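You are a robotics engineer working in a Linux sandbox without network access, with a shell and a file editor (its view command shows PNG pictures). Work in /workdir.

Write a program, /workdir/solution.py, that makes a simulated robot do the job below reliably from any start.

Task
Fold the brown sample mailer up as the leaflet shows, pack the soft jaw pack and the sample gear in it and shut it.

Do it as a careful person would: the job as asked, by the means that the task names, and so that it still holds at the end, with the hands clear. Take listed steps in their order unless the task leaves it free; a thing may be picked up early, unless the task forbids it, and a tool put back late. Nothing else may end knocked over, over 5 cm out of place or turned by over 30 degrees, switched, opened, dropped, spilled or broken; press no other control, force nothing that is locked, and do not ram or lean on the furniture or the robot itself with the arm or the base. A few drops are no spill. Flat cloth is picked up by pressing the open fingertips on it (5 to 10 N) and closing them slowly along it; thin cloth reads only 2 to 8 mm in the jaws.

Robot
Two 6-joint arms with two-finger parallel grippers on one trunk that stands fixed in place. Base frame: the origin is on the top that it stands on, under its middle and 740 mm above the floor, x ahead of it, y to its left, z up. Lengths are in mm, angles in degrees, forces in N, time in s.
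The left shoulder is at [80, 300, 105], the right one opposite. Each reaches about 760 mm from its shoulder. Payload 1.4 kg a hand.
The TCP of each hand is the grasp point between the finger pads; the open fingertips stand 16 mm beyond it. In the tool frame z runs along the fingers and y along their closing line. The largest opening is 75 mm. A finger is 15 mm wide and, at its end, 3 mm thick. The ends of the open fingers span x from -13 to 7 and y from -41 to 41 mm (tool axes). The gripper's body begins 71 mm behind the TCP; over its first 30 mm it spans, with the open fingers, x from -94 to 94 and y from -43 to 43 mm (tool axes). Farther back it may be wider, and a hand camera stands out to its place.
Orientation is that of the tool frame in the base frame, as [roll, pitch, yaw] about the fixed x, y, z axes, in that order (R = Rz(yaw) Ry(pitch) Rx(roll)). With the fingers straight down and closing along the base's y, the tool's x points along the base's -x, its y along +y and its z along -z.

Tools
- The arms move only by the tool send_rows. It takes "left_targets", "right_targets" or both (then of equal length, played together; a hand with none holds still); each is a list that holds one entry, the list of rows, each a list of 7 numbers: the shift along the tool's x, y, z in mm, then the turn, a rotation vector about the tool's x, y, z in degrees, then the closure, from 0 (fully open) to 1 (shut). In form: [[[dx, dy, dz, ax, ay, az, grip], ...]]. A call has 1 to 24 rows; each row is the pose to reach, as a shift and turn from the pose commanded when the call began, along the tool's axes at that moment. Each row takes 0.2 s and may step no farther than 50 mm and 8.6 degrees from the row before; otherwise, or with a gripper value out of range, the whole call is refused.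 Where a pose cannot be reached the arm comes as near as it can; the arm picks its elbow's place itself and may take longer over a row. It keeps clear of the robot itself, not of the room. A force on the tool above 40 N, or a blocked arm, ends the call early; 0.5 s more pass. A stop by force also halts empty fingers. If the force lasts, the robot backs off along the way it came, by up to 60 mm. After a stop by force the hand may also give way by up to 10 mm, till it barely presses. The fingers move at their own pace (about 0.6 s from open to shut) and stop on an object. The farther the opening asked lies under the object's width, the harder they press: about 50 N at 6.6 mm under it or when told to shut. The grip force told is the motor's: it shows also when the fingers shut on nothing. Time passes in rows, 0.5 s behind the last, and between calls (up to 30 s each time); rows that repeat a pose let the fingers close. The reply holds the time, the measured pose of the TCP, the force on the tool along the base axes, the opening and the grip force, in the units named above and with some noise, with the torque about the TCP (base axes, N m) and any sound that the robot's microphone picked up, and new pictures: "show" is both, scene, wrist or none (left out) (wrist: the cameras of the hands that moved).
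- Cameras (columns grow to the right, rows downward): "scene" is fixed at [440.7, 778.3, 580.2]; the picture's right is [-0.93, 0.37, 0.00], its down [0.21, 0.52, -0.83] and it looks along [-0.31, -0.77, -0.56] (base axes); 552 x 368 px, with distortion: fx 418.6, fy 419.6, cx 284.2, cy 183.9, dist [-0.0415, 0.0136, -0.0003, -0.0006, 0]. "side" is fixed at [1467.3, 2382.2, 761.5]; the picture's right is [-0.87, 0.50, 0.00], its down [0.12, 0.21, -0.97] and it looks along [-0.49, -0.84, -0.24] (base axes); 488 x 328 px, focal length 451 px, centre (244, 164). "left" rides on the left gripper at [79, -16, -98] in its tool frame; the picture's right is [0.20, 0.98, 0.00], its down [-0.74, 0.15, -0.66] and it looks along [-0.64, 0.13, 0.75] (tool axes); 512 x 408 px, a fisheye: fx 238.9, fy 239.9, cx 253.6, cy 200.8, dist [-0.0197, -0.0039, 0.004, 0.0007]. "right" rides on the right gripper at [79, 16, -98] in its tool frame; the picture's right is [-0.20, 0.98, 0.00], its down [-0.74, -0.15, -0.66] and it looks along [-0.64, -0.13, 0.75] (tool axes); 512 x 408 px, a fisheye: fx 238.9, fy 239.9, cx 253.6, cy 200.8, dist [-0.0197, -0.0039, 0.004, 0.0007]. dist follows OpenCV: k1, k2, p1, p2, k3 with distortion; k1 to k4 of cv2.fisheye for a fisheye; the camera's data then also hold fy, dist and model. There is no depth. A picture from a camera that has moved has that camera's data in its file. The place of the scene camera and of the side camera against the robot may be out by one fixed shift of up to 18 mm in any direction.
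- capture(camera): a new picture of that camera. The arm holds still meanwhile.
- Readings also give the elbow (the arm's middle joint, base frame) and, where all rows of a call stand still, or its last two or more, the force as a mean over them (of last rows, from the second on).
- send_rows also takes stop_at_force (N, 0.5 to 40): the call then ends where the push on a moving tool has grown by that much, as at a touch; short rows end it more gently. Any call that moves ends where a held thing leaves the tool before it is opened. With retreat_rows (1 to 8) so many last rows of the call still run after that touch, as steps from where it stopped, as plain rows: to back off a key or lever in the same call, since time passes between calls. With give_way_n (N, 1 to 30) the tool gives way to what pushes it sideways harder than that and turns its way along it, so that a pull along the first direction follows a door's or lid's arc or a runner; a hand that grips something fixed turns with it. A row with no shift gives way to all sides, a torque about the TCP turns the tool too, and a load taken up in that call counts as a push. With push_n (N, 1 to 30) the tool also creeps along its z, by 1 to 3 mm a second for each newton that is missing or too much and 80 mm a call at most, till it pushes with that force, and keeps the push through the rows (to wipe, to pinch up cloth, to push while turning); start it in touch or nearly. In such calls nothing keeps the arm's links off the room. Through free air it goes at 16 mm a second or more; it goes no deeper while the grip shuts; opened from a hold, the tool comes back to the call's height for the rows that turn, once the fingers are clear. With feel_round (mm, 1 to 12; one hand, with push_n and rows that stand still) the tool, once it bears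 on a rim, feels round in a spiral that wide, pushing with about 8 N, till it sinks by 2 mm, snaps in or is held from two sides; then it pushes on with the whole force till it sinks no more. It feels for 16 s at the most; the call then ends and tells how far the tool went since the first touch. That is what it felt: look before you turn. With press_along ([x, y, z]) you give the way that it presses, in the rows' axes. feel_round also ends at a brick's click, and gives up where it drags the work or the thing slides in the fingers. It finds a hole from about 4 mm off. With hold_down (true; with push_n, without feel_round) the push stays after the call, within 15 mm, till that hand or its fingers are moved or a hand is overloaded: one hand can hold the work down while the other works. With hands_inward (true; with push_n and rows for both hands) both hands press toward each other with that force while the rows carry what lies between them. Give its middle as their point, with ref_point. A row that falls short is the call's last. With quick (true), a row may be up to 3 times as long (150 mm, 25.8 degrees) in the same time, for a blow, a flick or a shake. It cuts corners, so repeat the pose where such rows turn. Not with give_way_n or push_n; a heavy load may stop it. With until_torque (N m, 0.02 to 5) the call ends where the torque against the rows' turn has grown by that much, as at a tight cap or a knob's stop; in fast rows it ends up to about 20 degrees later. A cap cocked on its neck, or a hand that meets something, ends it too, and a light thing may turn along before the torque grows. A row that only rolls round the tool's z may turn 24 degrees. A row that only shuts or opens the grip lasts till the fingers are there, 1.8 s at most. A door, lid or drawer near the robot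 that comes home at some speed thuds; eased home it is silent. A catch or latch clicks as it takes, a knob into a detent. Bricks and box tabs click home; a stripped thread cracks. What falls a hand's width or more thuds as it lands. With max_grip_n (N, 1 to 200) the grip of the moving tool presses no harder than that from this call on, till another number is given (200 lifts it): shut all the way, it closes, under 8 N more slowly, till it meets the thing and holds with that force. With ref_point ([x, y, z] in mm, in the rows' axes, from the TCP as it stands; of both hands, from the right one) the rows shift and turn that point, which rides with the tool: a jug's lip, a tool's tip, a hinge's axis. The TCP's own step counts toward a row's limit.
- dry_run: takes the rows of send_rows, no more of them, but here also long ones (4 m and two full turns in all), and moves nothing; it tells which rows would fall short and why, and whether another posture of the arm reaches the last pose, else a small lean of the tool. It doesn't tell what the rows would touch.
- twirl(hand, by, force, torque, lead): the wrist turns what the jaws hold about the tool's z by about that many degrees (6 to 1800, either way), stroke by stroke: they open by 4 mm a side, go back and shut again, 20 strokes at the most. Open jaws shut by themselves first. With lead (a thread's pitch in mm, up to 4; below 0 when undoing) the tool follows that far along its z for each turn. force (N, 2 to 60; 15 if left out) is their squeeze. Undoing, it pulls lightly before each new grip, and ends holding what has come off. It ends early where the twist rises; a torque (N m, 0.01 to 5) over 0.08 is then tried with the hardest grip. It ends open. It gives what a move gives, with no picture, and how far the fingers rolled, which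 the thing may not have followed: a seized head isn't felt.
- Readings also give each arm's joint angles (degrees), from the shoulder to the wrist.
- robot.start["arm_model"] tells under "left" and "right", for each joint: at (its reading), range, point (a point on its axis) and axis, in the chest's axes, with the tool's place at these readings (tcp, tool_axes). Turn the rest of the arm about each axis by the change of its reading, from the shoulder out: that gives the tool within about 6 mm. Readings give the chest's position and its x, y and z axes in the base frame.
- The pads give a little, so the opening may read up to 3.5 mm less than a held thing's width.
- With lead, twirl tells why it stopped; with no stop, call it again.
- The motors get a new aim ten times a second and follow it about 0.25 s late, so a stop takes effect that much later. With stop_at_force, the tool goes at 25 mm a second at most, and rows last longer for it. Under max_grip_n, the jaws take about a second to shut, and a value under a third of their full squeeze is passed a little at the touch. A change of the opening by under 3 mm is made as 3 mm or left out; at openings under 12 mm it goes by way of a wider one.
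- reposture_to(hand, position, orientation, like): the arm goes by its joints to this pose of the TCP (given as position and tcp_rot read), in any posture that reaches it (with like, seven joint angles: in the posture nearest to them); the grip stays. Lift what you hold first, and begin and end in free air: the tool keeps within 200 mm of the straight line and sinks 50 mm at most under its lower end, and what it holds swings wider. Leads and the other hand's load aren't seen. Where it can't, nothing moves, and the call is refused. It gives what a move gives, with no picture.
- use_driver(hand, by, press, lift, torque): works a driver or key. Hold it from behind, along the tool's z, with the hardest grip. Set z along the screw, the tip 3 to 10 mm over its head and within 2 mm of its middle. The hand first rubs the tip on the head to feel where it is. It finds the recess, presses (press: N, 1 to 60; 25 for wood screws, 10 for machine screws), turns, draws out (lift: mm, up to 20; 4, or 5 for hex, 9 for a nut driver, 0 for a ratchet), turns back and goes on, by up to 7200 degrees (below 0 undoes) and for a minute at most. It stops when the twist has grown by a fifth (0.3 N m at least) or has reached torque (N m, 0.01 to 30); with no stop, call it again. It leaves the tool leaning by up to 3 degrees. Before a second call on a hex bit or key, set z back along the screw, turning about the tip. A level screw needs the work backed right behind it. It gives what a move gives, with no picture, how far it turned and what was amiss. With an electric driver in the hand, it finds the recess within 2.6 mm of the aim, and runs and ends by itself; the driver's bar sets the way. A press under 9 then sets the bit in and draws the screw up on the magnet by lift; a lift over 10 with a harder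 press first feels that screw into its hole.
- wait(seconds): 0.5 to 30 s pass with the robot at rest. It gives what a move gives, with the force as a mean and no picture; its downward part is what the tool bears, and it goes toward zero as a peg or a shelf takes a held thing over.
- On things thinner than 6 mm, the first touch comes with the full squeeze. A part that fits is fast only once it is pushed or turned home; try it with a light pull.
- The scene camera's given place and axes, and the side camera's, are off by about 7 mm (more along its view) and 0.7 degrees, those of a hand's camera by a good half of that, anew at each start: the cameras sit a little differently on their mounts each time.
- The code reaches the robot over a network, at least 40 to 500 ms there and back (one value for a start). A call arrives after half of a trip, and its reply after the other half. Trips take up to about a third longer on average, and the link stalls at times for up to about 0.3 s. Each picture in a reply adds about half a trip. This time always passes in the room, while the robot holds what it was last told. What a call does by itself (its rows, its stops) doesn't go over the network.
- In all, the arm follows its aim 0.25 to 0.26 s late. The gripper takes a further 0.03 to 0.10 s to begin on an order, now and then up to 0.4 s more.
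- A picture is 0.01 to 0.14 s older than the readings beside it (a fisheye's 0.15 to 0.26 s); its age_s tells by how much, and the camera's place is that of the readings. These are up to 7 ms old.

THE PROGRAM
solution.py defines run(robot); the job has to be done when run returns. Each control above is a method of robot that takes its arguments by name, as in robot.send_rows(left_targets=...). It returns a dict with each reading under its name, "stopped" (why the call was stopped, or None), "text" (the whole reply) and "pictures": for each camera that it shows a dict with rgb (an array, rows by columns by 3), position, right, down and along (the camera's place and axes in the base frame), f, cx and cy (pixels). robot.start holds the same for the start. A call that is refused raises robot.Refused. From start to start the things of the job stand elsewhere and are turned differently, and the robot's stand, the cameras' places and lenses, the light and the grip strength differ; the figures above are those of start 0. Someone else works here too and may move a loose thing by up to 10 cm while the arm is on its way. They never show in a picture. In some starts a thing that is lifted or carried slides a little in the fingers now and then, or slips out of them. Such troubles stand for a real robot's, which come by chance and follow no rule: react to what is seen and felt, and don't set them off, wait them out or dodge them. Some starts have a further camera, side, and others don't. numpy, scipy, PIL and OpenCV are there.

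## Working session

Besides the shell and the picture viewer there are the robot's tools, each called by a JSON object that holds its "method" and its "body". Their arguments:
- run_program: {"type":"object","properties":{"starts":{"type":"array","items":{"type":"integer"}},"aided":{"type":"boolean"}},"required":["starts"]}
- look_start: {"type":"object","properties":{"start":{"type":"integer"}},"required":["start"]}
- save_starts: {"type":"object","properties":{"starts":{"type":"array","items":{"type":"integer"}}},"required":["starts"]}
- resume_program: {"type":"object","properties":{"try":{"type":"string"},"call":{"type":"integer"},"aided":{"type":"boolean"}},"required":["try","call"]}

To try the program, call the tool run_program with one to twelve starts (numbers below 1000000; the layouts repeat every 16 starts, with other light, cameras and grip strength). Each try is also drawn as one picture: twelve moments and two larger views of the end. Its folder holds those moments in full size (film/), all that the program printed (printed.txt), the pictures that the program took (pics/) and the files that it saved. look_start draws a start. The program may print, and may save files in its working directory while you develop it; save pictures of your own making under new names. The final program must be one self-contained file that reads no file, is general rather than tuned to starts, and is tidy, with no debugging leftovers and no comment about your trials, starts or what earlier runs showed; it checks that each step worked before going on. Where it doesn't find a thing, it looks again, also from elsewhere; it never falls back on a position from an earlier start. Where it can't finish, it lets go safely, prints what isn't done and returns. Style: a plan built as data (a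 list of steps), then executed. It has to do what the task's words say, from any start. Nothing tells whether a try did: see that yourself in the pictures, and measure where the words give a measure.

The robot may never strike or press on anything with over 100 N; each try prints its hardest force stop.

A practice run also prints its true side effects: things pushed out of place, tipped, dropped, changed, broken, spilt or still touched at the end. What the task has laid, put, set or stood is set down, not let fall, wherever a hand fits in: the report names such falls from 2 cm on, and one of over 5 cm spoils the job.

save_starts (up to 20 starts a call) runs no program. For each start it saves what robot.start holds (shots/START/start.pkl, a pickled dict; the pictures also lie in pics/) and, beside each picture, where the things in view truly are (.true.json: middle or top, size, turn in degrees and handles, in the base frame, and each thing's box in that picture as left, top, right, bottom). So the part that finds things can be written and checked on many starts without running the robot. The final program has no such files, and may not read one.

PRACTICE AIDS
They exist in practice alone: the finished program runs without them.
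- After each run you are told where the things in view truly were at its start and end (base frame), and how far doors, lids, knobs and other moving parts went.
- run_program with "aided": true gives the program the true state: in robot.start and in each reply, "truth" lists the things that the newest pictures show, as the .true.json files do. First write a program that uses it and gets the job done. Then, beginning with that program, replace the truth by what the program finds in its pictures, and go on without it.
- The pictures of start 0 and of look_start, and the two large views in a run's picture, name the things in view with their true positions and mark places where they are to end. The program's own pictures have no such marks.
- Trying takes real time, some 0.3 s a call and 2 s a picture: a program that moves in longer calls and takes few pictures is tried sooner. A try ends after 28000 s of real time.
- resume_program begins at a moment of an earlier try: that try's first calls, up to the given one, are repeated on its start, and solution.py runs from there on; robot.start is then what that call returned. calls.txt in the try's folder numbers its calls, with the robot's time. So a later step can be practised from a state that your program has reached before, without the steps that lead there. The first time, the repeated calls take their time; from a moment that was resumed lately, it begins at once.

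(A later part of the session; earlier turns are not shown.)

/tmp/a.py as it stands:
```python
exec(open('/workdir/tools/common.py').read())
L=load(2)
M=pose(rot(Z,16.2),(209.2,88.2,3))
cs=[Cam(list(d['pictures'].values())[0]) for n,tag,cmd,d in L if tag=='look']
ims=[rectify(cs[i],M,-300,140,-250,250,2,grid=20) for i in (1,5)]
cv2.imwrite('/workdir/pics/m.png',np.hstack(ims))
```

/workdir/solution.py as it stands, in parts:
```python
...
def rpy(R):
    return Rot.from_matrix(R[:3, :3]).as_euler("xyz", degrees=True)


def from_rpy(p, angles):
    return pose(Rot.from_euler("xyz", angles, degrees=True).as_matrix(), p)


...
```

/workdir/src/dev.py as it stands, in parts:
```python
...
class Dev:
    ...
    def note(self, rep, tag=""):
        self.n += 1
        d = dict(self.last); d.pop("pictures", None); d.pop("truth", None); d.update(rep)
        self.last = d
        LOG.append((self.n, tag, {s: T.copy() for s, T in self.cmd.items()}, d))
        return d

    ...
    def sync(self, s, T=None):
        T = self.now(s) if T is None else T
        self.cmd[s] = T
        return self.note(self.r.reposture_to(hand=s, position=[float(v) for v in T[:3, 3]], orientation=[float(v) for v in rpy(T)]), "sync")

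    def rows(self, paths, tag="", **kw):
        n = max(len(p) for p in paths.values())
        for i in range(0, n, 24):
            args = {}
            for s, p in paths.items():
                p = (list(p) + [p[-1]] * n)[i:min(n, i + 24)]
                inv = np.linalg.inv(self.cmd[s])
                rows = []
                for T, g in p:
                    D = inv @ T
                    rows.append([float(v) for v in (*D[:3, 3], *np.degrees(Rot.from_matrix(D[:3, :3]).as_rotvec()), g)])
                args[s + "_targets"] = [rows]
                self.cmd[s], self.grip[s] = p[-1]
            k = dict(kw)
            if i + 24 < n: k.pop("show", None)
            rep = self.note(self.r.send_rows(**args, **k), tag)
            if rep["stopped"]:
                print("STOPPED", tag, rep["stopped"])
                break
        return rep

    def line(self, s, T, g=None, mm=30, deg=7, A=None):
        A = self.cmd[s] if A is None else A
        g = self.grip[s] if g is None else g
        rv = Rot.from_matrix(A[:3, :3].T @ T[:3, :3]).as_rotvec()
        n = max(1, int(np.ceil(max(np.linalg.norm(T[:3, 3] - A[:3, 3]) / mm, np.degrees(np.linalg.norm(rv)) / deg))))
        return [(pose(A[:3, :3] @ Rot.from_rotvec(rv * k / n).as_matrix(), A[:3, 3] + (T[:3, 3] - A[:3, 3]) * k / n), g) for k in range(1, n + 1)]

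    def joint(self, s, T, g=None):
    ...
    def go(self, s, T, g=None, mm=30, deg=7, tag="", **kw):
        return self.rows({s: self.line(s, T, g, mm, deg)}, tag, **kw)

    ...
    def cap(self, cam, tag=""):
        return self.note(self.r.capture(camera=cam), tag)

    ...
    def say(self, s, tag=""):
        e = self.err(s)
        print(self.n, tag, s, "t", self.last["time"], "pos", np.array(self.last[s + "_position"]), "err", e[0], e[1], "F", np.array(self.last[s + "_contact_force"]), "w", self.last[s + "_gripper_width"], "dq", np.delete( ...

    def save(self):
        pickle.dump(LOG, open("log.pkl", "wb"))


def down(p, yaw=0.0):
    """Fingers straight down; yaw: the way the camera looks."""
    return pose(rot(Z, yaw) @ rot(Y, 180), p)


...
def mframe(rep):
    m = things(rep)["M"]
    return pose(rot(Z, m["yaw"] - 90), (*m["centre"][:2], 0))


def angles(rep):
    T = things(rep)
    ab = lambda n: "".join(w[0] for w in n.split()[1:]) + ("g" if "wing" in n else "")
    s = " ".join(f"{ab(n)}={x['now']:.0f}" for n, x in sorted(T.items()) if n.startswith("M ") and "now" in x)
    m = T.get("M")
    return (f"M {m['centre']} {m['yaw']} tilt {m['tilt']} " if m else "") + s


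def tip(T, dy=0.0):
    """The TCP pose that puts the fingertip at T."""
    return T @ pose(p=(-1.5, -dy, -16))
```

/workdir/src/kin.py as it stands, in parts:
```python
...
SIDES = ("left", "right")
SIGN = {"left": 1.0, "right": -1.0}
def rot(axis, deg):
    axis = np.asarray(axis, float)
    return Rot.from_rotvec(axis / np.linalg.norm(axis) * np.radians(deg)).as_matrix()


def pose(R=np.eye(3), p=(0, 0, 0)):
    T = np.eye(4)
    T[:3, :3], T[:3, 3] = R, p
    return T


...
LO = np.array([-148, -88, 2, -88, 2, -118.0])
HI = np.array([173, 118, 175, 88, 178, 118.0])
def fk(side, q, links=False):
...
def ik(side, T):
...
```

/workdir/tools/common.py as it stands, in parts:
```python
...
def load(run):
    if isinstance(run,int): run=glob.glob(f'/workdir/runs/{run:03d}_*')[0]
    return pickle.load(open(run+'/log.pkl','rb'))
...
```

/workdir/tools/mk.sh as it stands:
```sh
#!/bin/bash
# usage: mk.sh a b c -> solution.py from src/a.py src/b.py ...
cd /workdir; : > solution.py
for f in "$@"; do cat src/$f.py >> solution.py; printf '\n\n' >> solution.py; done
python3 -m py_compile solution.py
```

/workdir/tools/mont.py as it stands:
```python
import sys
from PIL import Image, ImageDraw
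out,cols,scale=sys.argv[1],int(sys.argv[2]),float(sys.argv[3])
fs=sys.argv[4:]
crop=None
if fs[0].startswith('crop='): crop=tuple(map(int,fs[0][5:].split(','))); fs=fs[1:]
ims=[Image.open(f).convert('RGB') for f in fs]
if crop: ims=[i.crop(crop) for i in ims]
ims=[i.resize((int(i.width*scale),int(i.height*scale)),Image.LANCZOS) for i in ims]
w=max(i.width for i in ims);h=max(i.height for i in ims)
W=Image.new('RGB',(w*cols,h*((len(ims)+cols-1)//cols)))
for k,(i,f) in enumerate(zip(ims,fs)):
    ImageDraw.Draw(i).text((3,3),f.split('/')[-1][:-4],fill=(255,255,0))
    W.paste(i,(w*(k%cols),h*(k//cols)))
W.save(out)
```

View /workdir/runs/003_start12/film.png

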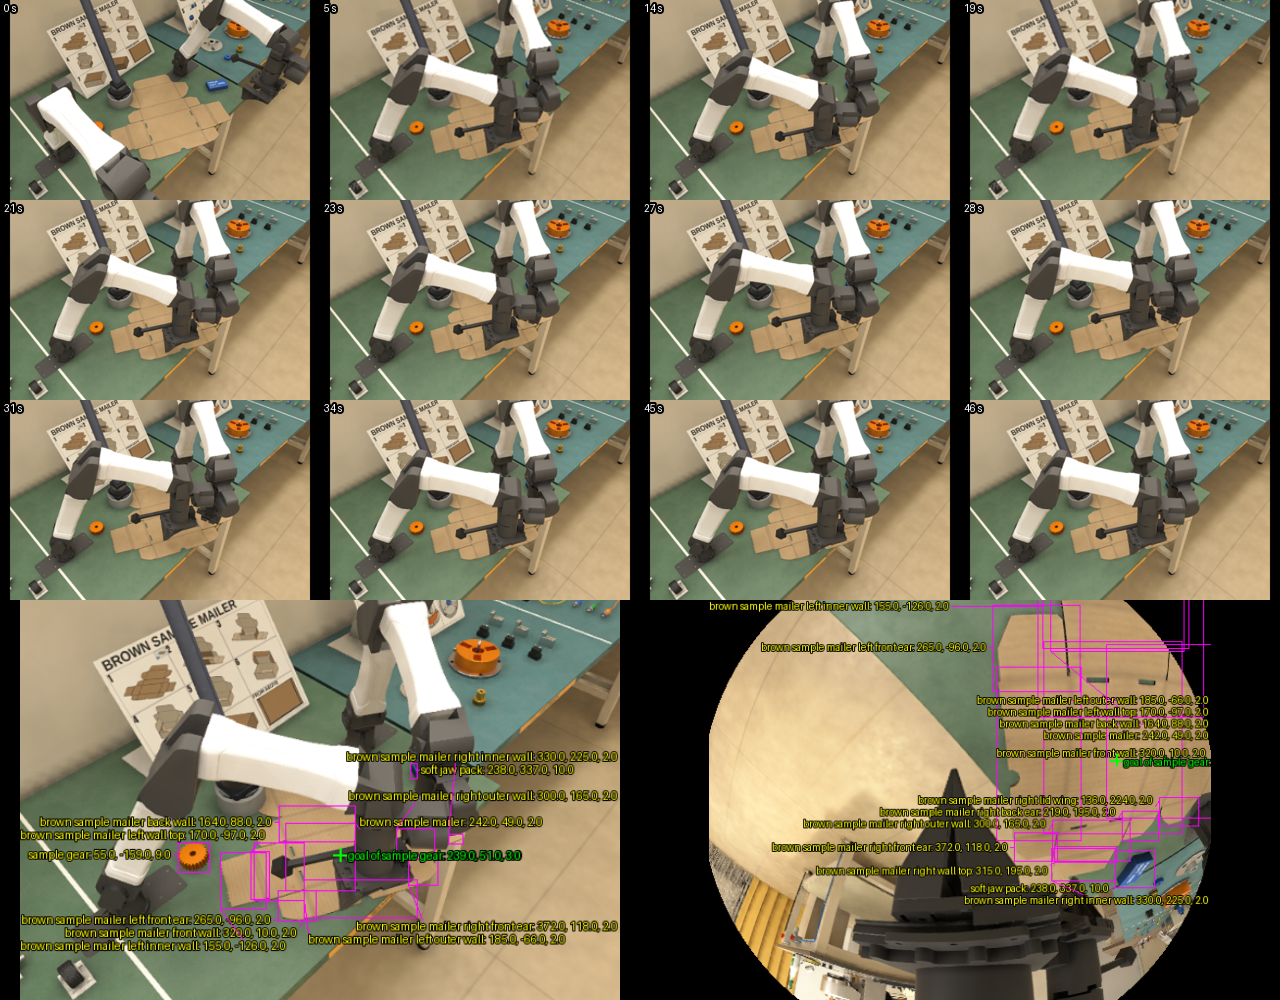

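```bash
cd /workdir; ls . src tools runs
python3 - <<'EOF'
exec(open('/workdir/tools/common.py').read())
L=load(3)
for n,tag,cmd,d in L:
    for l in d['text'].split('\n'):
        if 'reach' in l or 'short' in l: print(n,l)
print(L[3][3].keys())
EOF
```

```text
.:
__pycache__
pics
runs
shots
solution.py
src
start0
tools

runs:
002_start0
003_start12

src:
cam.py
dev.py
e1.py
e2.py
kin.py

tools:
common.py
mk.sh
mont.py
3 left hand out of reach, approached as far as the arm can: row 10 (row 10: the arm would meet the other arm; short by 14.0 mm and 7.0 degrees)
4 left hand out of reach, approached as far as the arm can: row 1 (row 1: the arm would meet the other arm; short by 13.0 mm and 0.0 degrees)
33 right hand out of reach, approached as far as the arm can: row 2 (row 2: the arm would meet the other arm; short by 5.0 mm and 0.0 degrees)
35 right hand out of reach, approached as far as the arm can: row 2 (row 2: the arm would meet the other arm; short by 6.0 mm and 0.0 degrees)
dict_keys(['stopped', 'text', 'time', 'left_position', 'left_tcp_rot', 'left_contact_force', 'left_torque', 'left_gripper_width', 'left_grasp_force', 'left_joint angles', 'left_elbow', 'right_position', 'right_tcp_rot', 'right_contact_force', 'right_torque', 'right_gripper_width', 'right_grasp_force', 'right_joint angles', 'right_elbow', 'chest position', 'chest axes', 'arm_model', 'left hand out of reach, approached as far as the arm can', "left joints allow a turn about the tool's z of", "right joints allow a turn about the tool's z of", 'truth', 'pictures'])
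```

```bash
cd /workdir; cat > src/e3.py <<'EOF'
def run(robot):
    d = Dev(robot)
    rng = np.random.default_rng(1)
    out = []
    def feas(s, A, B):
        for T, _ in d.line(s, B, 0, 15, 5, A=A):
            q = ik(s, T)
            if q is None or (q < LO + 2).any() or (q > HI - 2).any(): return False
        return True
    def row(s, T, g):
        D = np.linalg.inv(d.cmd[s]) @ T
        return [float(v) for v in (*D[:3, 3], *np.degrees(Rot.from_matrix(D[:3, :3]).as_rotvec()), g)]
    def rnd(s, p):
        sg = SIGN[s]
        az = -90 * sg + rng.normal() * 55
        tilt = rng.uniform(0, 60)
        return pose(rot(rot(Z, az) @ Y, -tilt) @ rot(Z, -60 * sg + rng.uniform(-118, 118)) @ rot(Y, 180), p)
    try:
        for s in SIDES: d.sync(s)
        d.rows({s: d.joint(s, down((300, 250 * SIGN[s], 110), -30 * SIGN[s]), 1) for s in SIDES})
        for k in range(500):
            g = 1 if k < 350 else 0
            if k == 350: d.rows({s: [(d.cmd[s], 0)] * 5 for s in SIDES})
            while True:
                pl = np.array([rng.uniform(220, 300), rng.uniform(20, 70), rng.uniform(50, 110)])
                TL = rnd("left", pl)
                B = rnd("right", pl + rng.uniform(-1, 1, 3) * (70, 0, 40) + (0, 15, 0))
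                A = pose(p=(40, -290, 0)) @ B
                if feas("left", d.cmd["left"], TL) and feas("right", d.cmd["right"], A) and feas("right", A, B): break
            t = robot.dry_run(left_targets=[[row("left", TL, g)] * 2], right_targets=[[row("right", A, g), row("right", B, g)]])["text"]
            out.append((TL, A, B, g, t))
            if k < 8: print(t)
    finally:
        pickle.dump(out, open("dry.pkl", "wb"))
EOF
tools/mk.sh kin dev e3
```

```text
(no output)
```

{"method": "run_program", "body": {"starts": [12]}}

```text
start 12: the program ran to its end; ended at 105 s after 504 calls; force stops 0; side effects: none; picture: runs/004_start12/film.png
truly, at the start (base frame, mm): brown sample mailer middle [242.0, 49.0, 2.0], turned 63.0 degrees; soft jaw pack middle [238.0, 337.0, 10.0], turned 59.0 degrees; brown sample mailer inside top [239.0, 51.0, 3.0], turned 63.0 degrees; sample gear middle [55.0, -159.0, 9.0], turned -108.0 degrees; brown sample mailer right inner wall middle [330.0, 225.0, 2.0], turned to 0.0 degrees (shut 90.0, open 0.0); brown sample mailer right wall top middle [315.0, 195.0, 2.0], turned to 0.0 degrees (shut 90.0, open 0.0); brown sample mailer right outer wall middle [300.0, 165.0, 2.0], turned to -0.0 degrees (shut 90.0, open 0.0); brown sample mailer right front ear middle [372.0, 118.0, 2.0], turned to -0.0 degrees (shut 90.0, open 0.0); thumb nut middle [265.0, -438.0, 7.0], turned 90.0 degrees; brown sample mailer right back ear middle [219.0, 195.0, 2.0], turned to 0.0 degrees (shut 90.0, open 0.0); thumb nut middle [200.0, -438.0, 7.0], turned 90.0 degrees; brown sample mailer left front ear middle [265.0, -96.0, 2.0], turned to -0.0 degrees (shut 90.0, open 0.0); brown sample mailer right lid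 wing middle [136.0, 224.0, 2.0], turned to 0.0 degrees (shut 90.0, open 0.0); saddle clamp middle [205.0, -518.0, 8.0], turned 97.0 degrees; brown sample mailer front wall middle [320.0, 10.0, 2.0], turned to 0.0 degrees (shut 90.0, open 0.0); brown sample mailer left inner wall middle [155.0, -126.0, 2.0], turned to 0.0 degrees (shut 90.0, open 0.0)
truly, at the end (base frame, mm): brown sample mailer middle [242.0, 49.0, 2.0], turned 63.0 degrees; soft jaw pack middle [238.0, 337.0, 10.0], turned 59.0 degrees; brown sample mailer inside top [239.0, 51.0, 3.0], turned 63.0 degrees; sample gear middle [55.0, -159.0, 9.0], turned -108.0 degrees; brown sample mailer right inner wall middle [330.0, 225.0, 2.0], turned to 0.0 degrees (shut 90.0, open 0.0); brown sample mailer right wall top middle [315.0, 195.0, 2.0], turned to 0.0 degrees (shut 90.0, open 0.0); brown sample mailer right outer wall middle [300.0, 165.0, 2.0], turned to -0.0 degrees (shut 90.0, open 0.0); brown sample mailer right back ear middle [219.0, 195.0, 2.0], turned to 0.0 degrees (shut 90.0, open 0.0); brown sample mailer right front ear middle [372.0, 118.0, 2.0], turned to -0.0 degrees (shut 90.0, open 0.0); brown sample mailer left front ear middle [265.0, -96.0, 2.0], turned to -0.0 degrees (shut 90.0, open 0.0); brown sample mailer right lid wing middle [136.0, 224.0, 2.0], turned to 0.0 degrees (shut 90.0, open 0.0); thumb nut middle [265.0, -438.0, 7.0], turned 90.0 degrees; brown sample mailer left inner wall middle [155.0, -126.0, 2.0], turned to 0.0 degrees (shut 90.0, open 0.0); brown sample mailer left wall top middle [170.0, -97.0, 2.0], turned to 0.0 degrees (shut 90.0, open 0.0); thumb nut middle [200.0, -438.0, 7.0], turned 90.0 degrees; brown sample mailer back wall middle [164.0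, 88.0, 2.0], turned to -0.0 degrees (shut 90.0, open 0.0)
truly, parts that move: brown sample mailer right inner wall turns from 90 (shut) to 0 (open) degrees: 0 at the start, 0 to 0 on the way, 0 at the end; brown sample mailer right wall top turns from 90 (shut) to 0 (open) degrees: 0 at the start, 0 to 0 on the way, 0 at the end; brown sample mailer right outer wall turns from 90 (shut) to 0 (open) degrees: -0 at the start, -0 to -0 on the way, -0 at the end; brown sample mailer right front ear turns from 90 (shut) to 0 (open) degrees: -0 at the start, -0 to -0 on the way, -0 at the end; brown sample mailer right back ear turns from 90 (shut) to 0 (open) degrees: 0 at the start, 0 to 0 on the way, 0 at the end; brown sample mailer left front ear turns from 90 (shut) to 0 (open) degrees: -0 at the start, -0 to -0 on the way, -0 at the end; brown sample mailer right lid wing turns from 90 (shut) to 0 (open) degrees: 0 at the start, 0 to 0 on the way, 0 at the end; brown sample mailer front wall turns from 90 (shut) to 0 (open) degrees: 0 at the start, 0 to 0 on the way, 0 at the end
right hand would fall short: row 2 (row 2: the arm would meet the other arm; short by 131.0 mm and 0.0 degrees; another posture of the arm reaches the last pose)
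every row is in reach
right hand would fall short: row 2 (row 2: the arm would meet the other arm; short by 61.0 mm and 0.0 degrees; another posture of the arm reaches the last pose)
right hand would fall short: row 2 (row 2: the arm would meet the other arm; short by 111.0 mm and 0.0 degrees; another posture of the arm reaches the last pose)
right hand would fall short: row 2 (row 2: the arm would meet the other arm; short by 20.0 mm and 0.0 degrees; another posture of the arm reaches the last pose)
every row is in reach
right hand would fall short: row 2 (row 2: the arm would meet the other arm; short by 112.0 mm and 0.0 degrees; no clear posture reaches the last pose from here; it does with the tool turned by [6.0, -14.0, 0.0] degrees about the base axes)
every row is in reach
```

```bash
cd /workdir; cat > /tmp/a.py <<'EOF'
exec(open('/workdir/tools/common.py').read())
import re
from scipy.spatial import cKDTree
D=pickle.load(open('/workdir/runs/004_start12/dry.pkl','rb'))
def box(x,y,z,st=6):
    g=np.stack(np.meshgrid(*[np.linspace(a,b,max(2,int((b-a)/st)+1)) for a,b in (x,y,z)]),-1).reshape(-1,3); return g
def cyl(a,b,r,st=6):
    a,b=np.array(a,float),np.array(b,float);u=(b-a)/np.linalg.norm(b-a);v=np.cross(u,[.3,.5,.8]);v/=np.linalg.norm(v);w=np.cross(u,v)
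    return np.array([a+(b-a)*t+rr*(np.cos(p)*v+np.sin(p)*w) for t in np.linspace(0,1,int(np.linalg.norm(b-a)/st)+2) for rr in ((r,r*.66,r*.33) if t in(0,1) else (r,)) for p in np.linspace(0,6.28,28)])
def parts(s,T,g):
    q=ik(s,T);_,P=fk(s,q,True)
    o=37.5*(1-g)
    f=np.array([(x,sg*(o+y),z) for sg in(1,-1) for z in np.linspace(-62,16,16) for x in np.linspace(np.interp(z,[-50,-40,-20,0,16],[-92,-62,-35,-17,-4]),7,12) for y in (0,np.interp(z,[-50,-40,-20,0,16],[24,21,12,6,2.5]))])
    tr=lambda F,p:p@F[:3,:3].T+F[:3,3]
    return dict(tip=tr(T,f[f[:,2]>-20]),fin=tr(T,f[f[:,2]<=-20]),plate=tr(T,box((-94,7),(-45,45),(-86,-62))),cyl=tr(T,cyl((-44,0,-86),(-44,0,-195),29)),cam=tr(T,box((72,96),np.array([-12,12])-16*SIGN[s],(-120,-96))),
      motor=tr(P[2],cyl((-30,0,74),(-95,0,74),31)),pitch=tr(P[2],cyl((0,-33,0),(0,33,0),31)))
R=[]
for TL,A,B,g,t in D:
    m=re.search(r'right hand would fall short: row 2 \(row 2: the arm would meet the other arm; short by ([\d.]+)',t)
    if 'left hand' in t: continue
    if m:
        sh=float(m.group(1));T=B.copy();u=A[:3,3]-B[:3,3];T[:3,3]+=u/np.linalg.norm(u)*sh;kind=1
    elif 'every' in t: T=B;kind=0
    else: continue
    a,b=parts('left',TL,g),parts('right',T,g)
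    ds={(i,j):cKDTree(a[i]).query(b[j])[0].min() for i in a for j in b}
    k=min(ds,key=ds.get);R.append((kind,g,tuple(sorted(k)),ds[k],TL,T))
pickle.dump(R,open('/workdir/runs/004_start12/R.pkl','wb'))
import collections
for g in (1,0):
  G=collections.defaultdict(list)
  for r in R:
    if r[1]==g: G[(r[0],r[2])].append(r[3])
  for k in sorted(G): print(g,k,len(G[k]),np.percentile(G[k],[0,10,50,90,100]))
EOF
python3 /tmp/a.py
```

```text
1 (0, ('cam', 'cyl')) 5 [0.6 0.6 0.9 1.3 1.5]
1 (0, ('cam', 'fin')) 2 [0.8 0.9 1.2 1.4 1.5]
1 (0, ('cam', 'plate')) 15 [0.4 0.6 1.  7.6 9.6]
1 (0, ('cyl', 'plate')) 1 [0.2 0.2 0.2 0.2 0.2]
1 (0, ('fin', 'fin')) 5 [0.2 0.3 0.5 0.8 0.8]
1 (0, ('fin', 'plate')) 16 [ 0.4  0.6  1.   6.  32.4]
1 (0, ('fin', 'tip')) 22 [ 0.3  0.4  0.9 23.6 35.8]
1 (0, ('plate', 'plate')) 30 [ 0.2  0.2  0.7  8.5 28.1]
1 (0, ('plate', 'tip')) 3 [0.9 0.9 0.9 3.5 4.1]
1 (0, ('tip', 'tip')) 11 [ 0.3  0.3  0.7 11.6 46.4]
1 (1, ('cam', 'cam')) 1 [1.1 1.1 1.1 1.1 1.1]
1 (1, ('cam', 'cyl')) 8 [0.8 0.8 1.3 3.8 4.9]
1 (1, ('cam', 'fin')) 1 [0.5 0.5 0.5 0.5 0.5]
1 (1, ('cam', 'motor')) 12 [0.9 1.4 3.8 5.3 6. ]
1 (1, ('cam', 'plate')) 13 [0.4 0.6 0.8 1.3 1.4]
1 (1, ('cyl', 'fin')) 1 [0.7 0.7 0.7 0.7 0.7]
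1 (1, ('cyl', 'motor')) 8 [0.8 1.  1.8 3.9 7.2]
1 (1, ('cyl', 'plate')) 6 [0.3 0.3 0.4 0.8 0.9]
1 (1, ('fin', 'fin')) 1 [0.2 0.2 0.2 0.2 0.2]
1 (1, ('fin', 'plate')) 33 [0.3 0.4 0.9 2.7 7. ]
1 (1, ('fin', 'tip')) 7 [0.3 0.3 0.5 0.8 1.2]
1 (1, ('motor', 'motor')) 66 [ 0.1  0.5  1.4  2.8 10.4]
1 (1, ('motor', 'pitch')) 4 [ 5.   5.3  8.7 13.6 14.6]
1 (1, ('motor', 'plate')) 10 [1.4 1.4 1.7 3.6 4.8]
1 (1, ('plate', 'plate')) 59 [ 0.1  0.3  0.6  2.1 14.1]
1 (1, ('plate', 'tip')) 2 [0.6 0.7 1.1 1.4 1.5]
1 (1, ('tip', 'tip')) 2 [0.2 0.2 0.4 0.6 0.6]
0 (0, ('cam', 'cyl')) 1 [0.8 0.8 0.8 0.8 0.8]
0 (0, ('cam', 'fin')) 1 [1.1 1.1 1.1 1.1 1.1]
0 (0, ('cam', 'plate')) 5 [0.5 0.5 0.7 1.2 1.4]
0 (0, ('cyl', 'fin')) 1 [0.5 0.5 0.5 0.5 0.5]
0 (0, ('fin', 'fin')) 8 [0.2 0.4 1.2 1.5 1.6]
0 (0, ('fin', 'plate')) 12 [0.2 0.5 0.7 1.2 1.3]
0 (0, ('fin', 'tip')) 4 [0.3 0.3 0.5 0.9 1. ]
0 (0, ('plate', 'plate')) 7 [0.4 0.4 0.6 0.8 0.9]
0 (0, ('plate', 'tip')) 4 [0.5 0.6 0.7 0.8 0.8]
0 (0, ('tip', 'tip')) 4 [ 0.3  0.3  0.6  9.2 12.7]
0 (1, ('cam', 'cyl')) 3 [0.3 0.4 0.7 3.9 4.7]
0 (1, ('cam', 'motor')) 6 [0.6 0.9 2.4 5.1 5.2]
0 (1, ('cam', 'plate')) 2 [0.5 0.5 0.6 0.7 0.7]
0 (1, ('cyl', 'fin')) 6 [0.7 0.7 0.9 1.6 2. ]
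0 (1, ('cyl', 'plate')) 4 [0.2 0.3 0.4 0.5 0.5]
0 (1, ('fin', 'fin')) 5 [0.5 0.6 0.8 1.6 1.7]
0 (1, ('fin', 'motor')) 5 [1.2 1.6 2.5 4.7 5.2]
0 (1, ('fin', 'plate')) 20 [0.2 0.4 0.7 1.3 2.3]
0 (1, ('fin', 'tip')) 6 [0.5 0.5 0.5 0.6 0.7]
0 (1, ('motor', 'motor')) 16 [0.5 0.9 1.3 3.2 3.8]
0 (1, ('motor', 'plate')) 2 [1.5 1.5 1.5 1.6 1.6]
0 (1, ('plate', 'plate')) 19 [0.2 0.3 0.5 1.1 1.7]
0 (1, ('plate', 'tip')) 5 [0.5 0.5 0.6 0.9 1. ]
0 (1, ('tip', 'tip')) 1 [0.3 0.3 0.3 0.3 0.3]
```

```bash
cd /workdir
cat > tools/geom.py <<'EOF'
from scipy.spatial import cKDTree
def box(x,y,z,st=6):
    return np.stack(np.meshgrid(*[np.linspace(a,b,max(2,int((b-a)/st)+1)) for a,b in (x,y,z)]),-1).reshape(-1,3)
def shell(x,y,z,st=6):
    g=box(x,y,z,st);lo,hi=g.min(0),g.max(0);return g[((g==lo)|(g==hi)).any(1)]
def cyl(a,b,r,st=8):
    a,b=np.array(a,float),np.array(b,float);u=(b-a)/np.linalg.norm(b-a);v=np.cross(u,[.3,.5,.8]);v/=np.linalg.norm(v);w=np.cross(u,v)
    return np.array([a+(b-a)*t+rr*(np.cos(p)*v+np.sin(p)*w) for t in np.linspace(0,1,int(np.linalg.norm(b-a)/st)+2) for rr in ((r,r*.66,r*.33) if t in(0,1) else (r,)) for p in np.linspace(0,6.28,20)])
_F=np.array([(x,y,z) for z in np.linspace(-62,16,20) for x in np.linspace(np.interp(z,[-50,-40,-20,0,16],[-92,-62,-35,-17,-4]),7,12) for y in np.array([0,.5,1])*np.interp(z,[-50,-40,-20,0,16],[24,21,12,6,2.5])])
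_P=dict(plate=shell((-94,7),(-45,45),(-86,-62)),cyl=cyl((-44,0,-86),(-44,0,-195),29),cam=shell((72,96),(-12,12),(-120,-96)),motor=cyl((-30,0,74),(-100,0,74),32),pitch=cyl((0,-35,0),(0,35,0),32),fore=cyl((-60,0,40),(-60,0,245),28,14),upper=cyl((0,0,0),(0,0,264),35,14))
tr=lambda F,p:p@F[:3,:3].T+F[:3,3]
def parts(s,T,g):
    q=ik(s,T);_,P=fk(s,q,True)
    o=37.5*(1-g)
    c=np.array([84,-16*SIGN[s],-108])
    return dict(fp=tr(T,_F+(0,o,0)),fm=tr(T,(_F+(0,o,0))*(1,-1,1)),plate=tr(T,_P['plate']),cyl=tr(T,_P['cyl']),cam=tr(T,np.r_[_P['cam']+(0,c[1],0),np.linspace((-15,0,-120),c,14)]),
      motor=tr(P[2],_P['motor']),pitch=tr(P[2],_P['pitch']),fore=tr(P[1],_P['fore']),upper=tr(P[0],_P['upper']))
def cloud(p):
    return np.vstack(list(p.values())),np.concatenate([[k]*len(v) for k,v in p.items()])
def gap(a,b):
    (A,na),(B,nb)=cloud(a),cloud(b)
    d,i=cKDTree(A).query(B,distance_upper_bound=80);j=d.argmin()
    return (d[j],na[i[j]],nb[j]) if np.isfinite(d[j]) else (80,'','')
def pole(a):
    A,n=cloud(a);d=np.hypot(A[:,0],A[:,1])-np.where(A[:,2]<80,46,20);return d.min(),n[d.argmin()]
def floor(a):
    d={k:v[:,2].min() for k,v in a.items() if k not in('fp','fm')};k=min(d,key=d.get);return d[k],k
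EOF
cat > tools/mock.py <<'EOF'
"""Kinematic mock: follows the rows exactly, reports joint limits and clearances. usage: mock.py start"""
exec(open('/workdir/tools/common.py').read()); exec(open('/workdir/tools/geom.py').read())
class Mock:
    class Refused(Exception): pass
    def __init__(s,n):
        s.start=pickle.load(open(f'/workdir/shots/{n}/start.pkl','rb'))
        s.start['truth']=json.load(open(f'/workdir/shots/{n}/pics/000_scene.true.json'))['things']
        s.T={h:from_rpy(s.start[h+'_position'],s.start[h+'_tcp_rot']) for h in SIDES}; s.g={h:0 for h in SIDES}; s.t=0; s.n=0
    def rep(s):
        s.n+=1
        d=dict(s.start); d['time']=round(s.t,1)
        for h in SIDES:
            d[h+'_position']=list(s.T[h][:3,3]); d[h+'_tcp_rot']=list(rpy(s.T[h])); d[h+'_gripper_width']=75*(1-s.g[h]); d[h+'_joint angles']=list(np.insert(ik(h,s.T[h]),2,0))
        return d
    def reposture_to(s,hand,position,orientation,**k):
        s.T[hand]=from_rpy(position,orientation); return s.rep()
    def send_rows(s,left_targets=None,right_targets=None,**k):
        R={h:r[0] for h,r in (('left',left_targets),('right',right_targets)) if r}
        T0=dict(s.T); W={}
        def w(k,v,lim):
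            if v[0]<lim and (k not in W or v[0]<W[k][0]): W[k]=(round(float(v[0])),*map(str,v[1:]))
        for i in range(len(next(iter(R.values())))):
            for h in R:
                r=R[h][i]; T=T0[h]@pose(Rot.from_rotvec(np.radians(r[3:6])).as_matrix(),r[:3]); s.g[h]=r[6]
                q=ik(h,T); assert q is not None,(h,T)
                m=np.minimum(q-LO,HI-q); w(h+' joint',(m.min(),m.argmin()+1),3); s.T[h]=T
            P={h:parts(h,s.T[h],s.g[h]) for h in SIDES}
            w('hands',gap(P['left'],P['right']),15)
            for h in R: w(h+' pole',pole(P[h]),15); w(h+' floor',floor(P[h]),12)
            s.t+=.2
        s.t+=.5
        if W: sys.stderr.write(f'call {s.n+1}: {W}\n')
        return s.rep()
    def capture(s,camera): return s.rep()
    def wait(s,seconds): return s.rep()
    def dry_run(s,**k): return s.rep()
if __name__=='__main__':
    os.chdir('/tmp'); G={'__name__':'sol'}; exec(open('/workdir/solution.py').read(),G)
    if len(sys.argv)<3: G['print']=lambda *a,**k:None
    m=Mock(int(sys.argv[1])); G['run'](m); print('mock done',m.n,'calls',round(m.t),'s')
EOF
python3 - <<'EOF'
s=open('/workdir/src/dev.py').read()
s=s.replace('''            if rep["stopped"]:''','''            if "out of reach" in rep["text"]:
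                raise RuntimeError([l for l in rep["text"].split("\\n") if "out of reach" in l])
            if rep["stopped"]:''')
s=s.replace('''"dq", np.delete(self.last[s + "_joint angles"], 2) - ik(s, self.cmd[s]))''','''"gf", self.last[s + "_grasp_force"])''').replace('e[0], e[1], "F"','e[0], "F"')
s+='''

def lean(p, yaw, az=0.0, tilt=0.0):
    """Fingers down, camera looking along yaw, then the fingers lean by tilt toward azimuth az."""
    return pose(rot(rot(Z, az) @ Y, -tilt) @ rot(Z, yaw) @ rot(Y, 180), p)


def ori(p, yaw, fwd=0.0, side=0.0):
    """Camera looks along yaw; the fingers lean forward (along yaw) by fwd, then to their left by side."""
    return pose(rot(Z, yaw) @ rot(X, side) @ rot(Y, -fwd) @ rot(Y, 180), p)
'''
open('/workdir/src/dev.py','w').write(s)
EOF
cat > src/e2.py <<'EOF'
def run(robot):
    d = Dev(robot)
    M = mframe(robot.start)
    try:
        for s in SIDES: d.sync(s)
        L = lambda z: M @ tip(ori((-10, 85, z), -90, 25))
        R = lambda x, z: M @ tip(ori((x, -70, z), 90, 5, 22), -37.5)
        d.rows({"left": d.joint("left", L(60), 1), "right": d.joint("right", R(130, 60), 0)})
        d.rows({"left": d.line("left", L(15), 1), "right": d.line("right", R(130, 15), 0)})
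        for z in (12, 9, 6, 3, 0, -3, -6, -9, -12):
            d.rows({"left": d.line("left", L(z)), "right": d.line("right", R(130, max(z - 3, -6)))})
            d.say("left", z); d.say("right", z)
        print(angles(d.cap("scene")))
        for x in (127, 124, 121, 118, 115, 112):
            d.go("right", R(x, -4)); d.say("right", x)
        d.say("left")
        print(angles(d.cap("right")))
        for a in (5, 10, 20, 30, 45, 60, 75, 90):
            r = 61 - 6
            d.go("right", R(57 + r * np.cos(np.radians(a)) + 12 * a / 90, -4 + r * np.sin(np.radians(min(a, 40)))), mm=3); d.say("right", a)
            print(angles(d.cap("right")))
        d.cap("left"); d.cap("scene")
        d.go("right", R(110, 35), mm=8)
        print(angles(d.cap("right")))
        d.note(robot.wait(seconds=10))
        print(angles(d.cap("right")))
    finally:
        d.save()
EOF
tools/mk.sh kin dev e2; python3 tools/mock.py 12;  python3 tools/mock.py 3
```

```text
mock done 43 calls 26 s
mock done 43 calls 26 scall 3: {'right joint': (1, '4')}
```

{"method": "run_program", "body": {"starts": [12], "aided": true}}

```text
start 12: the program ran to its end; ended at 48 s after 43 calls; force stops 0; side effects: sample box is still touched; picture: runs/005_start12/film.png
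truly, at the start (base frame, mm): brown sample mailer middle [242.0, 49.0, 2.0], turned 63.0 degrees; soft jaw pack middle [238.0, 337.0, 10.0], turned 59.0 degrees; brown sample mailer inside top [239.0, 51.0, 3.0], turned 63.0 degrees; sample gear middle [55.0, -159.0, 9.0], turned -108.0 degrees; brown sample mailer right inner wall middle [330.0, 225.0, 2.0], turned to 0.0 degrees (shut 90.0, open 0.0); brown sample mailer right wall top middle [315.0, 195.0, 2.0], turned to 0.0 degrees (shut 90.0, open 0.0); brown sample mailer right outer wall middle [300.0, 165.0, 2.0], turned to -0.0 degrees (shut 90.0, open 0.0); brown sample mailer right front ear middle [372.0, 118.0, 2.0], turned to -0.0 degrees (shut 90.0, open 0.0); thumb nut middle [265.0, -438.0, 7.0], turned 90.0 degrees; brown sample mailer right back ear middle [219.0, 195.0, 2.0], turned to 0.0 degrees (shut 90.0, open 0.0); thumb nut middle [200.0, -438.0, 7.0], turned 90.0 degrees; brown sample mailer left front ear middle [265.0, -96.0, 2.0], turned to -0.0 degrees (shut 90.0, open 0.0); brown sample mailer right lid wing middle [136.0, 224.0, 2.0], turned to 0.0 degrees (shut 90.0, open 0.0); saddle clamp middle [205.0, -518.0, 8.0], turned 97.0 degrees; brown sample mailer front wall middle [320.0, 10.0, 2.0], turned to 0.0 degrees (shut 90.0, open 0.0); brown sample mailer left inner wall middle [155.0, -126.0, 2.0], turned to 0.0 degrees (shut 90.0, open 0.0)
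truly, at the end (base frame, mm): brown sample mailer middle [242.0, 49.0, 2.0], turned 63.0 degrees; soft jaw pack middle [238.0, 337.0, 10.0], turned 59.0 degrees; brown sample mailer inside top [239.0, 51.0, 3.0], turned 63.0 degrees; sample gear middle [55.0, -159.0, 9.0], turned -108.0 degrees; brown sample mailer right outer wall middle [300.0, 164.0, 2.0], turned to 0.0 degrees (shut 90.0, open 0.0); brown sample mailer right wall top middle [315.0, 194.0, 2.0], turned to -0.0 degrees (shut 90.0, open 0.0); brown sample mailer left front ear middle [265.0, -97.0, 2.0], turned to -0.0 degrees (shut 90.0, open 0.0); brown sample mailer right back ear middle [219.0, 194.0, 2.0], turned to 0.0 degrees (shut 90.0, open 0.0); brown sample mailer front wall middle [320.0, 10.0, 2.0], turned to 0.1 degrees (shut 90.0, open 0.0); brown sample mailer right front ear middle [373.0, 118.0, 2.0], turned to 0.0 degrees (shut 90.0, open 0.0); brown sample mailer right inner wall middle [330.0, 224.0, 2.0], turned to -0.0 degrees (shut 90.0, open 0.0); brown sample mailer left outer wall middle [185.0, -67.0, 2.0], turned to -0.0 degrees (shut 90.0, open 0.0); brown sample mailer back wall middle [164.0, 88.0, 2.0], turned to 0.0 degrees (shut 90.0, open 0.0); brown sample mailer left wall top middle [170.0, -97.0, 2.0], turned to -0.0 degrees (shut 90.0, open 0.0); brown sample mailer left inner wall middle [155.0, -127.0, 2.0], turned to 0.0 degrees (shut 90.0, open 0.0); brown sample mailer right lid wing middle [136.0, 224.0, 2.0], turned to 0.0 degrees (shut 90.0, open 0.0)
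truly, parts that move: brown sample mailer right inner wall turns from 90 (shut) to 0 (open) degrees: 0 at the start, 0 to 0 on the way, -0 at the end; brown sample mailer right wall top turns from 90 (shut) to 0 (open) degrees: 0 at the start, 0 to 0 on the way, -0 at the end; brown sample mailer right outer wall turns from 90 (shut) to 0 (open) degrees: -0 at the start, -0 to -0 on the way, 0 at the end; brown sample mailer right front ear turns from 90 (shut) to 0 (open) degrees: -0 at the start, -0 to -0 on the way, 0 at the end; brown sample mailer right back ear turns from 90 (shut) to 0 (open) degrees: 0 at the start, 0 to 0 on the way, 0 at the end; brown sample mailer left front ear turns from 90 (shut) to 0 (open) degrees: -0 at the start, -0 to -0 on the way, -0 at the end; brown sample mailer right lid wing turns from 90 (shut) to 0 (open) degrees: 0 at the start, 0 to 0 on the way, 0 at the end; brown sample mailer front wall turns from 90 (shut) to 0 (open) degrees: 0 at the start, 0 to 0.1 on the way, 0.1 at the end
-0.9  5.9] F [2.8 1.5 3.4] w 75.1 gf 0.1
17 121 right t 17.5 pos [299.4 -57.7  30.3] err [ 6.9 -2.5  5.4] F [ 2.3 -1.2  3.9] w 75.1 gf 0.1
18 118 right t 18.4 pos [299.  -57.3  29.8] err [ 9.2 -3.5  4.9] F [ 3.  -0.9  3.1] w 75.1 gf 0.1
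19 115 right t 19.3 pos [298.3 -57.2  29.8] err [11.2 -4.8  4.9] F [ 2.3 -1.2  2.4] w 75.1 gf 0.0
20 112 right t 20.2 pos [297.3 -56.5  29.4] err [12.9 -5.4  4.5] F [ 2.  -1.5  3.7] w 75.1 gf 0.1
20  left t 20.2 pos [274.5 134.1  20.4] err [ 0.4  0.  17.3] F [ 0.3  2.  13.7] w 0.0 gf 41.8
M [242.0, 49.0, 2.0] 63.0 tilt 0 bw=0 fw=0 lfe=-0 liw=-0 low=-0 lwt=-0 rbe=0 rfe=0 riw=-0 rlwg=0 row=0 rwt=-0
22 5 right t 21.5 pos [288.1 -52.   31.1] err [ 3.2 -0.7  1.4] F [ 0.6 -0.4  0.4] w 75.1 gf 0.1
M [242.0, 49.0, 2.0] 63.0 tilt 0 bw=0 fw=0 lfe=-0 liw=-0 low=-0 lwt=-0 rbe=0 rfe=0 riw=-0 rlwg=0 row=0 rwt=-0
24 10 right t 22.9 pos [286.6 -53.1  32.7] err [ 1.7 -1.8 -1.8] F [-0.1 -0.5 -0.4] w 75.1 gf 0.0
M [242.0, 49.0, 2.0] 63.0 tilt 0 bw=0 fw=0 lfe=-0 liw=-0 low=-0 lwt=-0 rbe=0 rfe=0 riw=-0 rlwg=0 row=0 rwt=-0
26 20 right t 24.7 pos [284.4 -52.9  40.2] err [ 0.5 -2.1 -3.6] F [0.3 0.  0. ] w 75.1 gf 0.1
M [242.0, 49.0, 2.0] 63.0 tilt 0 bw=0 fw=0 lfe=-0 liw=-0 low=-0 lwt=-0 rbe=0 rfe=0 riw=-0 rlwg=0 row=0 rwt=-0
28 30 right t 26.4 pos [282.3 -51.9  49. ] err [ 0.9 -2.4 -3.4] F [-0.3 -0.1  0.5] w 75.1 gf 0.0
M [242.0, 49.0, 2.0] 63.0 tilt 0 bw=0 fw=0 lfe=-0 liw=-0 low=-0 lwt=-0 rbe=0 rfe=0 riw=-0 rlwg=0 row=0 rwt=-0
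30 45 right t 28.2 pos [276.2 -48.7  56.7] err [ 0.8 -2.2 -3.6] F [-1.2 -1.3 -1.3] w 75.1 gf 0.1
M [242.0, 49.0, 2.0] 63.0 tilt 0 bw=0 fw=0 lfe=-0 liw=0 low=-0 lwt=-0 rbe=0 rfe=0 riw=-0 rlwg=0 row=0 rwt=-0
32 60 right t 30.0 pos [268.9 -44.3  59. ] err [ 1.8 -2.1 -1.3] F [ 2.4  1.3 -0.3] w 75.1 gf 0.0
M [242.0, 49.0, 2.0] 63.0 tilt 0 bw=0 fw=0 lfe=-0 liw=0 low=-0 lwt=-0 rbe=0 rfe=0 riw=-0 rlwg=0 row=0 rwt=-0
34 75 right t 31.8 pos [258.7 -38.8  58.1] err [ 1.7 -1.7 -2.2] F [ 1.6  0.  -0.4] w 75.1 gf 0.1
M [242.0, 49.0, 2.0] 63.0 tilt 0 bw=0 fw=0 lbe=-0 lfe=-0 liw=0 low=-0 lwt=-0 rbe=0 rfe=0 riw=-0 row=0 rwt=-0
36 90 right t 33.7 pos [248.2 -32.9  58.8] err [ 2.1 -1.3 -1.5] F [0.3 0.4 0.1] w 75.1 gf 0.1
M [242.0, 49.0, 2.0] 63.0 tilt 0 bw=0 fw=0 lbe=-0 lfe=-0 liw=0 low=-0 lwt=-0 rbe=0 rfe=0 riw=-0 row=0 rwt=-0
M [242.0, 49.0, 2.0] 63.0 tilt 0 bw=0 fw=0 lfe=-0 liw=0 low=-0 lwt=-0 rbe=0 rfe=0 riw=-0 rlwg=0 row=0 rwt=-0
M [242.0, 49.0, 2.0] 63.0 tilt 0 bw=0 fw=0 lfe=-0 liw=0 low=-0 lwt=-0 rbe=0 rfe=0 riw=-0 rlwg=0 row=0 rwt=-0
```

```bash
cd /workdir; head -25 runs/005_start12/printed.txt; P=runs/005_start12/pics; python3 tools/mont.py pics/m.png 3 1.2 $(ls $P/*_right.png | sed -n '2,4p') $(ls $P/*_scene.png | sed -n '2p')
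```

```text
5 12 left t 7.4 pos [274.3 134.2  28.8] err [0.2 0.1 1.7] F [0.7 0.3 0.7] w 0.0 gf 42.1
5 12 right t 7.4 pos [301.  -58.3  40.3] err [0.5 0.9 2.4] F [ 0.3  0.5 -0.3] w 75.1 gf 0.1
6 9 left t 8.3 pos [274.4 134.4  25.7] err [0.3 0.3 1.6] F [-0.1  1.4  0.5] w 0.0 gf 41.7
6 9 right t 8.3 pos [301.1 -59.1  36.9] err [0.6 0.1 2. ] F [1.3 0.7 0.3] w 75.1 gf 0.0
7 6 left t 9.2 pos [274.4 134.6  22.7] err [0.3 0.5 1.6] F [-0.1  1.1  1.2] w 0.0 gf 41.8
7 6 right t 9.2 pos [300.9 -59.   33.7] err [0.4 0.2 1.8] F [-1.2  0.4 -0.6] w 75.1 gf 0.0
8 3 left t 10.1 pos [274.6 134.3  21.5] err [0.5 0.2 3.4] F [ 0.3 -0.4  2.1] w 0.0 gf 42.4
8 3 right t 10.1 pos [301.  -58.8  31. ] err [0.5 0.4 2.1] F [-1.5 -0.1  1. ] w 75.1 gf 0.1
9 0 left t 11.0 pos [274.5 134.2  21.3] err [0.4 0.1 6.2] F [-0.4  0.8  5. ] w 0.0 gf 41.7
9 0 right t 11.0 pos [300.8 -58.1  30.6] err [0.3 1.1 4.7] F [-1.3 -1.1  2.8] w 75.1 gf 0.0
10 -3 left t 11.9 pos [274.6 134.3  21. ] err [0.5 0.2 8.9] F [-0.4  0.9  6.9] w 0.0 gf 42.1
10 -3 right t 11.9 pos [301.3 -58.4  30.6] err [0.8 0.8 7.7] F [2.1 1.  3.1] w 74.8 gf 0.0
11 -6 left t 12.8 pos [274.4 133.8  20.7] err [ 0.3 -0.3 11.6] F [-0.8  1.8 11. ] w 0.0 gf 42.0
11 -6 right t 12.8 pos [301.3 -58.4  30.5] err [0.8 0.8 7.6] F [-0.3  0.3  3.6] w 74.8 gf 0.1
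12 -9 left t 13.7 pos [274.9 134.6  20.6] err [ 0.8  0.5 14.5] F [-1.3  1.1 12.8] w 0.0 gf 42.4
12 -9 right t 13.7 pos [301.3 -58.4  30.5] err [0.8 0.8 7.6] F [1.4 0.6 3.3] w 74.8 gf 0.0
13 -12 left t 14.6 pos [274.6 134.2  20.4] err [ 0.5  0.1 17.3] F [ 0.1  2.6 14.6] w 0.0 gf 42.2
13 -12 right t 14.6 pos [301.3 -58.4  30.5] err [0.8 0.8 7.6] F [ 1.2 -0.4  4.2] w 74.8 gf 0.1
M [242.0, 49.0, 2.0] 63.0 tilt 0 bw=0 fw=0 lfe=-0 liw=-0 low=-0 lwt=-0 rbe=0 rfe=0 riw=-0 rlwg=0 row=0 rwt=-0
15 127 right t 15.7 pos [300.4 -57.7  30.6] err [2.6 0.2 5.7] F [ 1.8 -0.9  3.9] w 75.1 gf 0.1
16 124 right t 16.6 pos [300.1 -57.4  30.8] err [ 5.  -0.9  5.9] F [2.8 1.5 3.4] w 75.1 gf 0.1
17 121 right t 17.5 pos [299.4 -57.7  30.3] err [ 6.9 -2.5  5.4] F [ 2.3 -1.2  3.9] w 75.1 gf 0.1
18 118 right t 18.4 pos [299.  -57.3  29.8] err [ 9.2 -3.5  4.9] F [ 3.  -0.9  3.1] w 75.1 gf 0.1
19 115 right t 19.3 pos [298.3 -57.2  29.8] err [11.2 -4.8  4.9] F [ 2.3 -1.2  2.4] w 75.1 gf 0.0
20 112 right t 20.2 pos [297.3 -56.5  29.4] err [12.9 -5.4  4.5] F [ 2.  -1.5  3.7] w 75.1 gf 0.1
```

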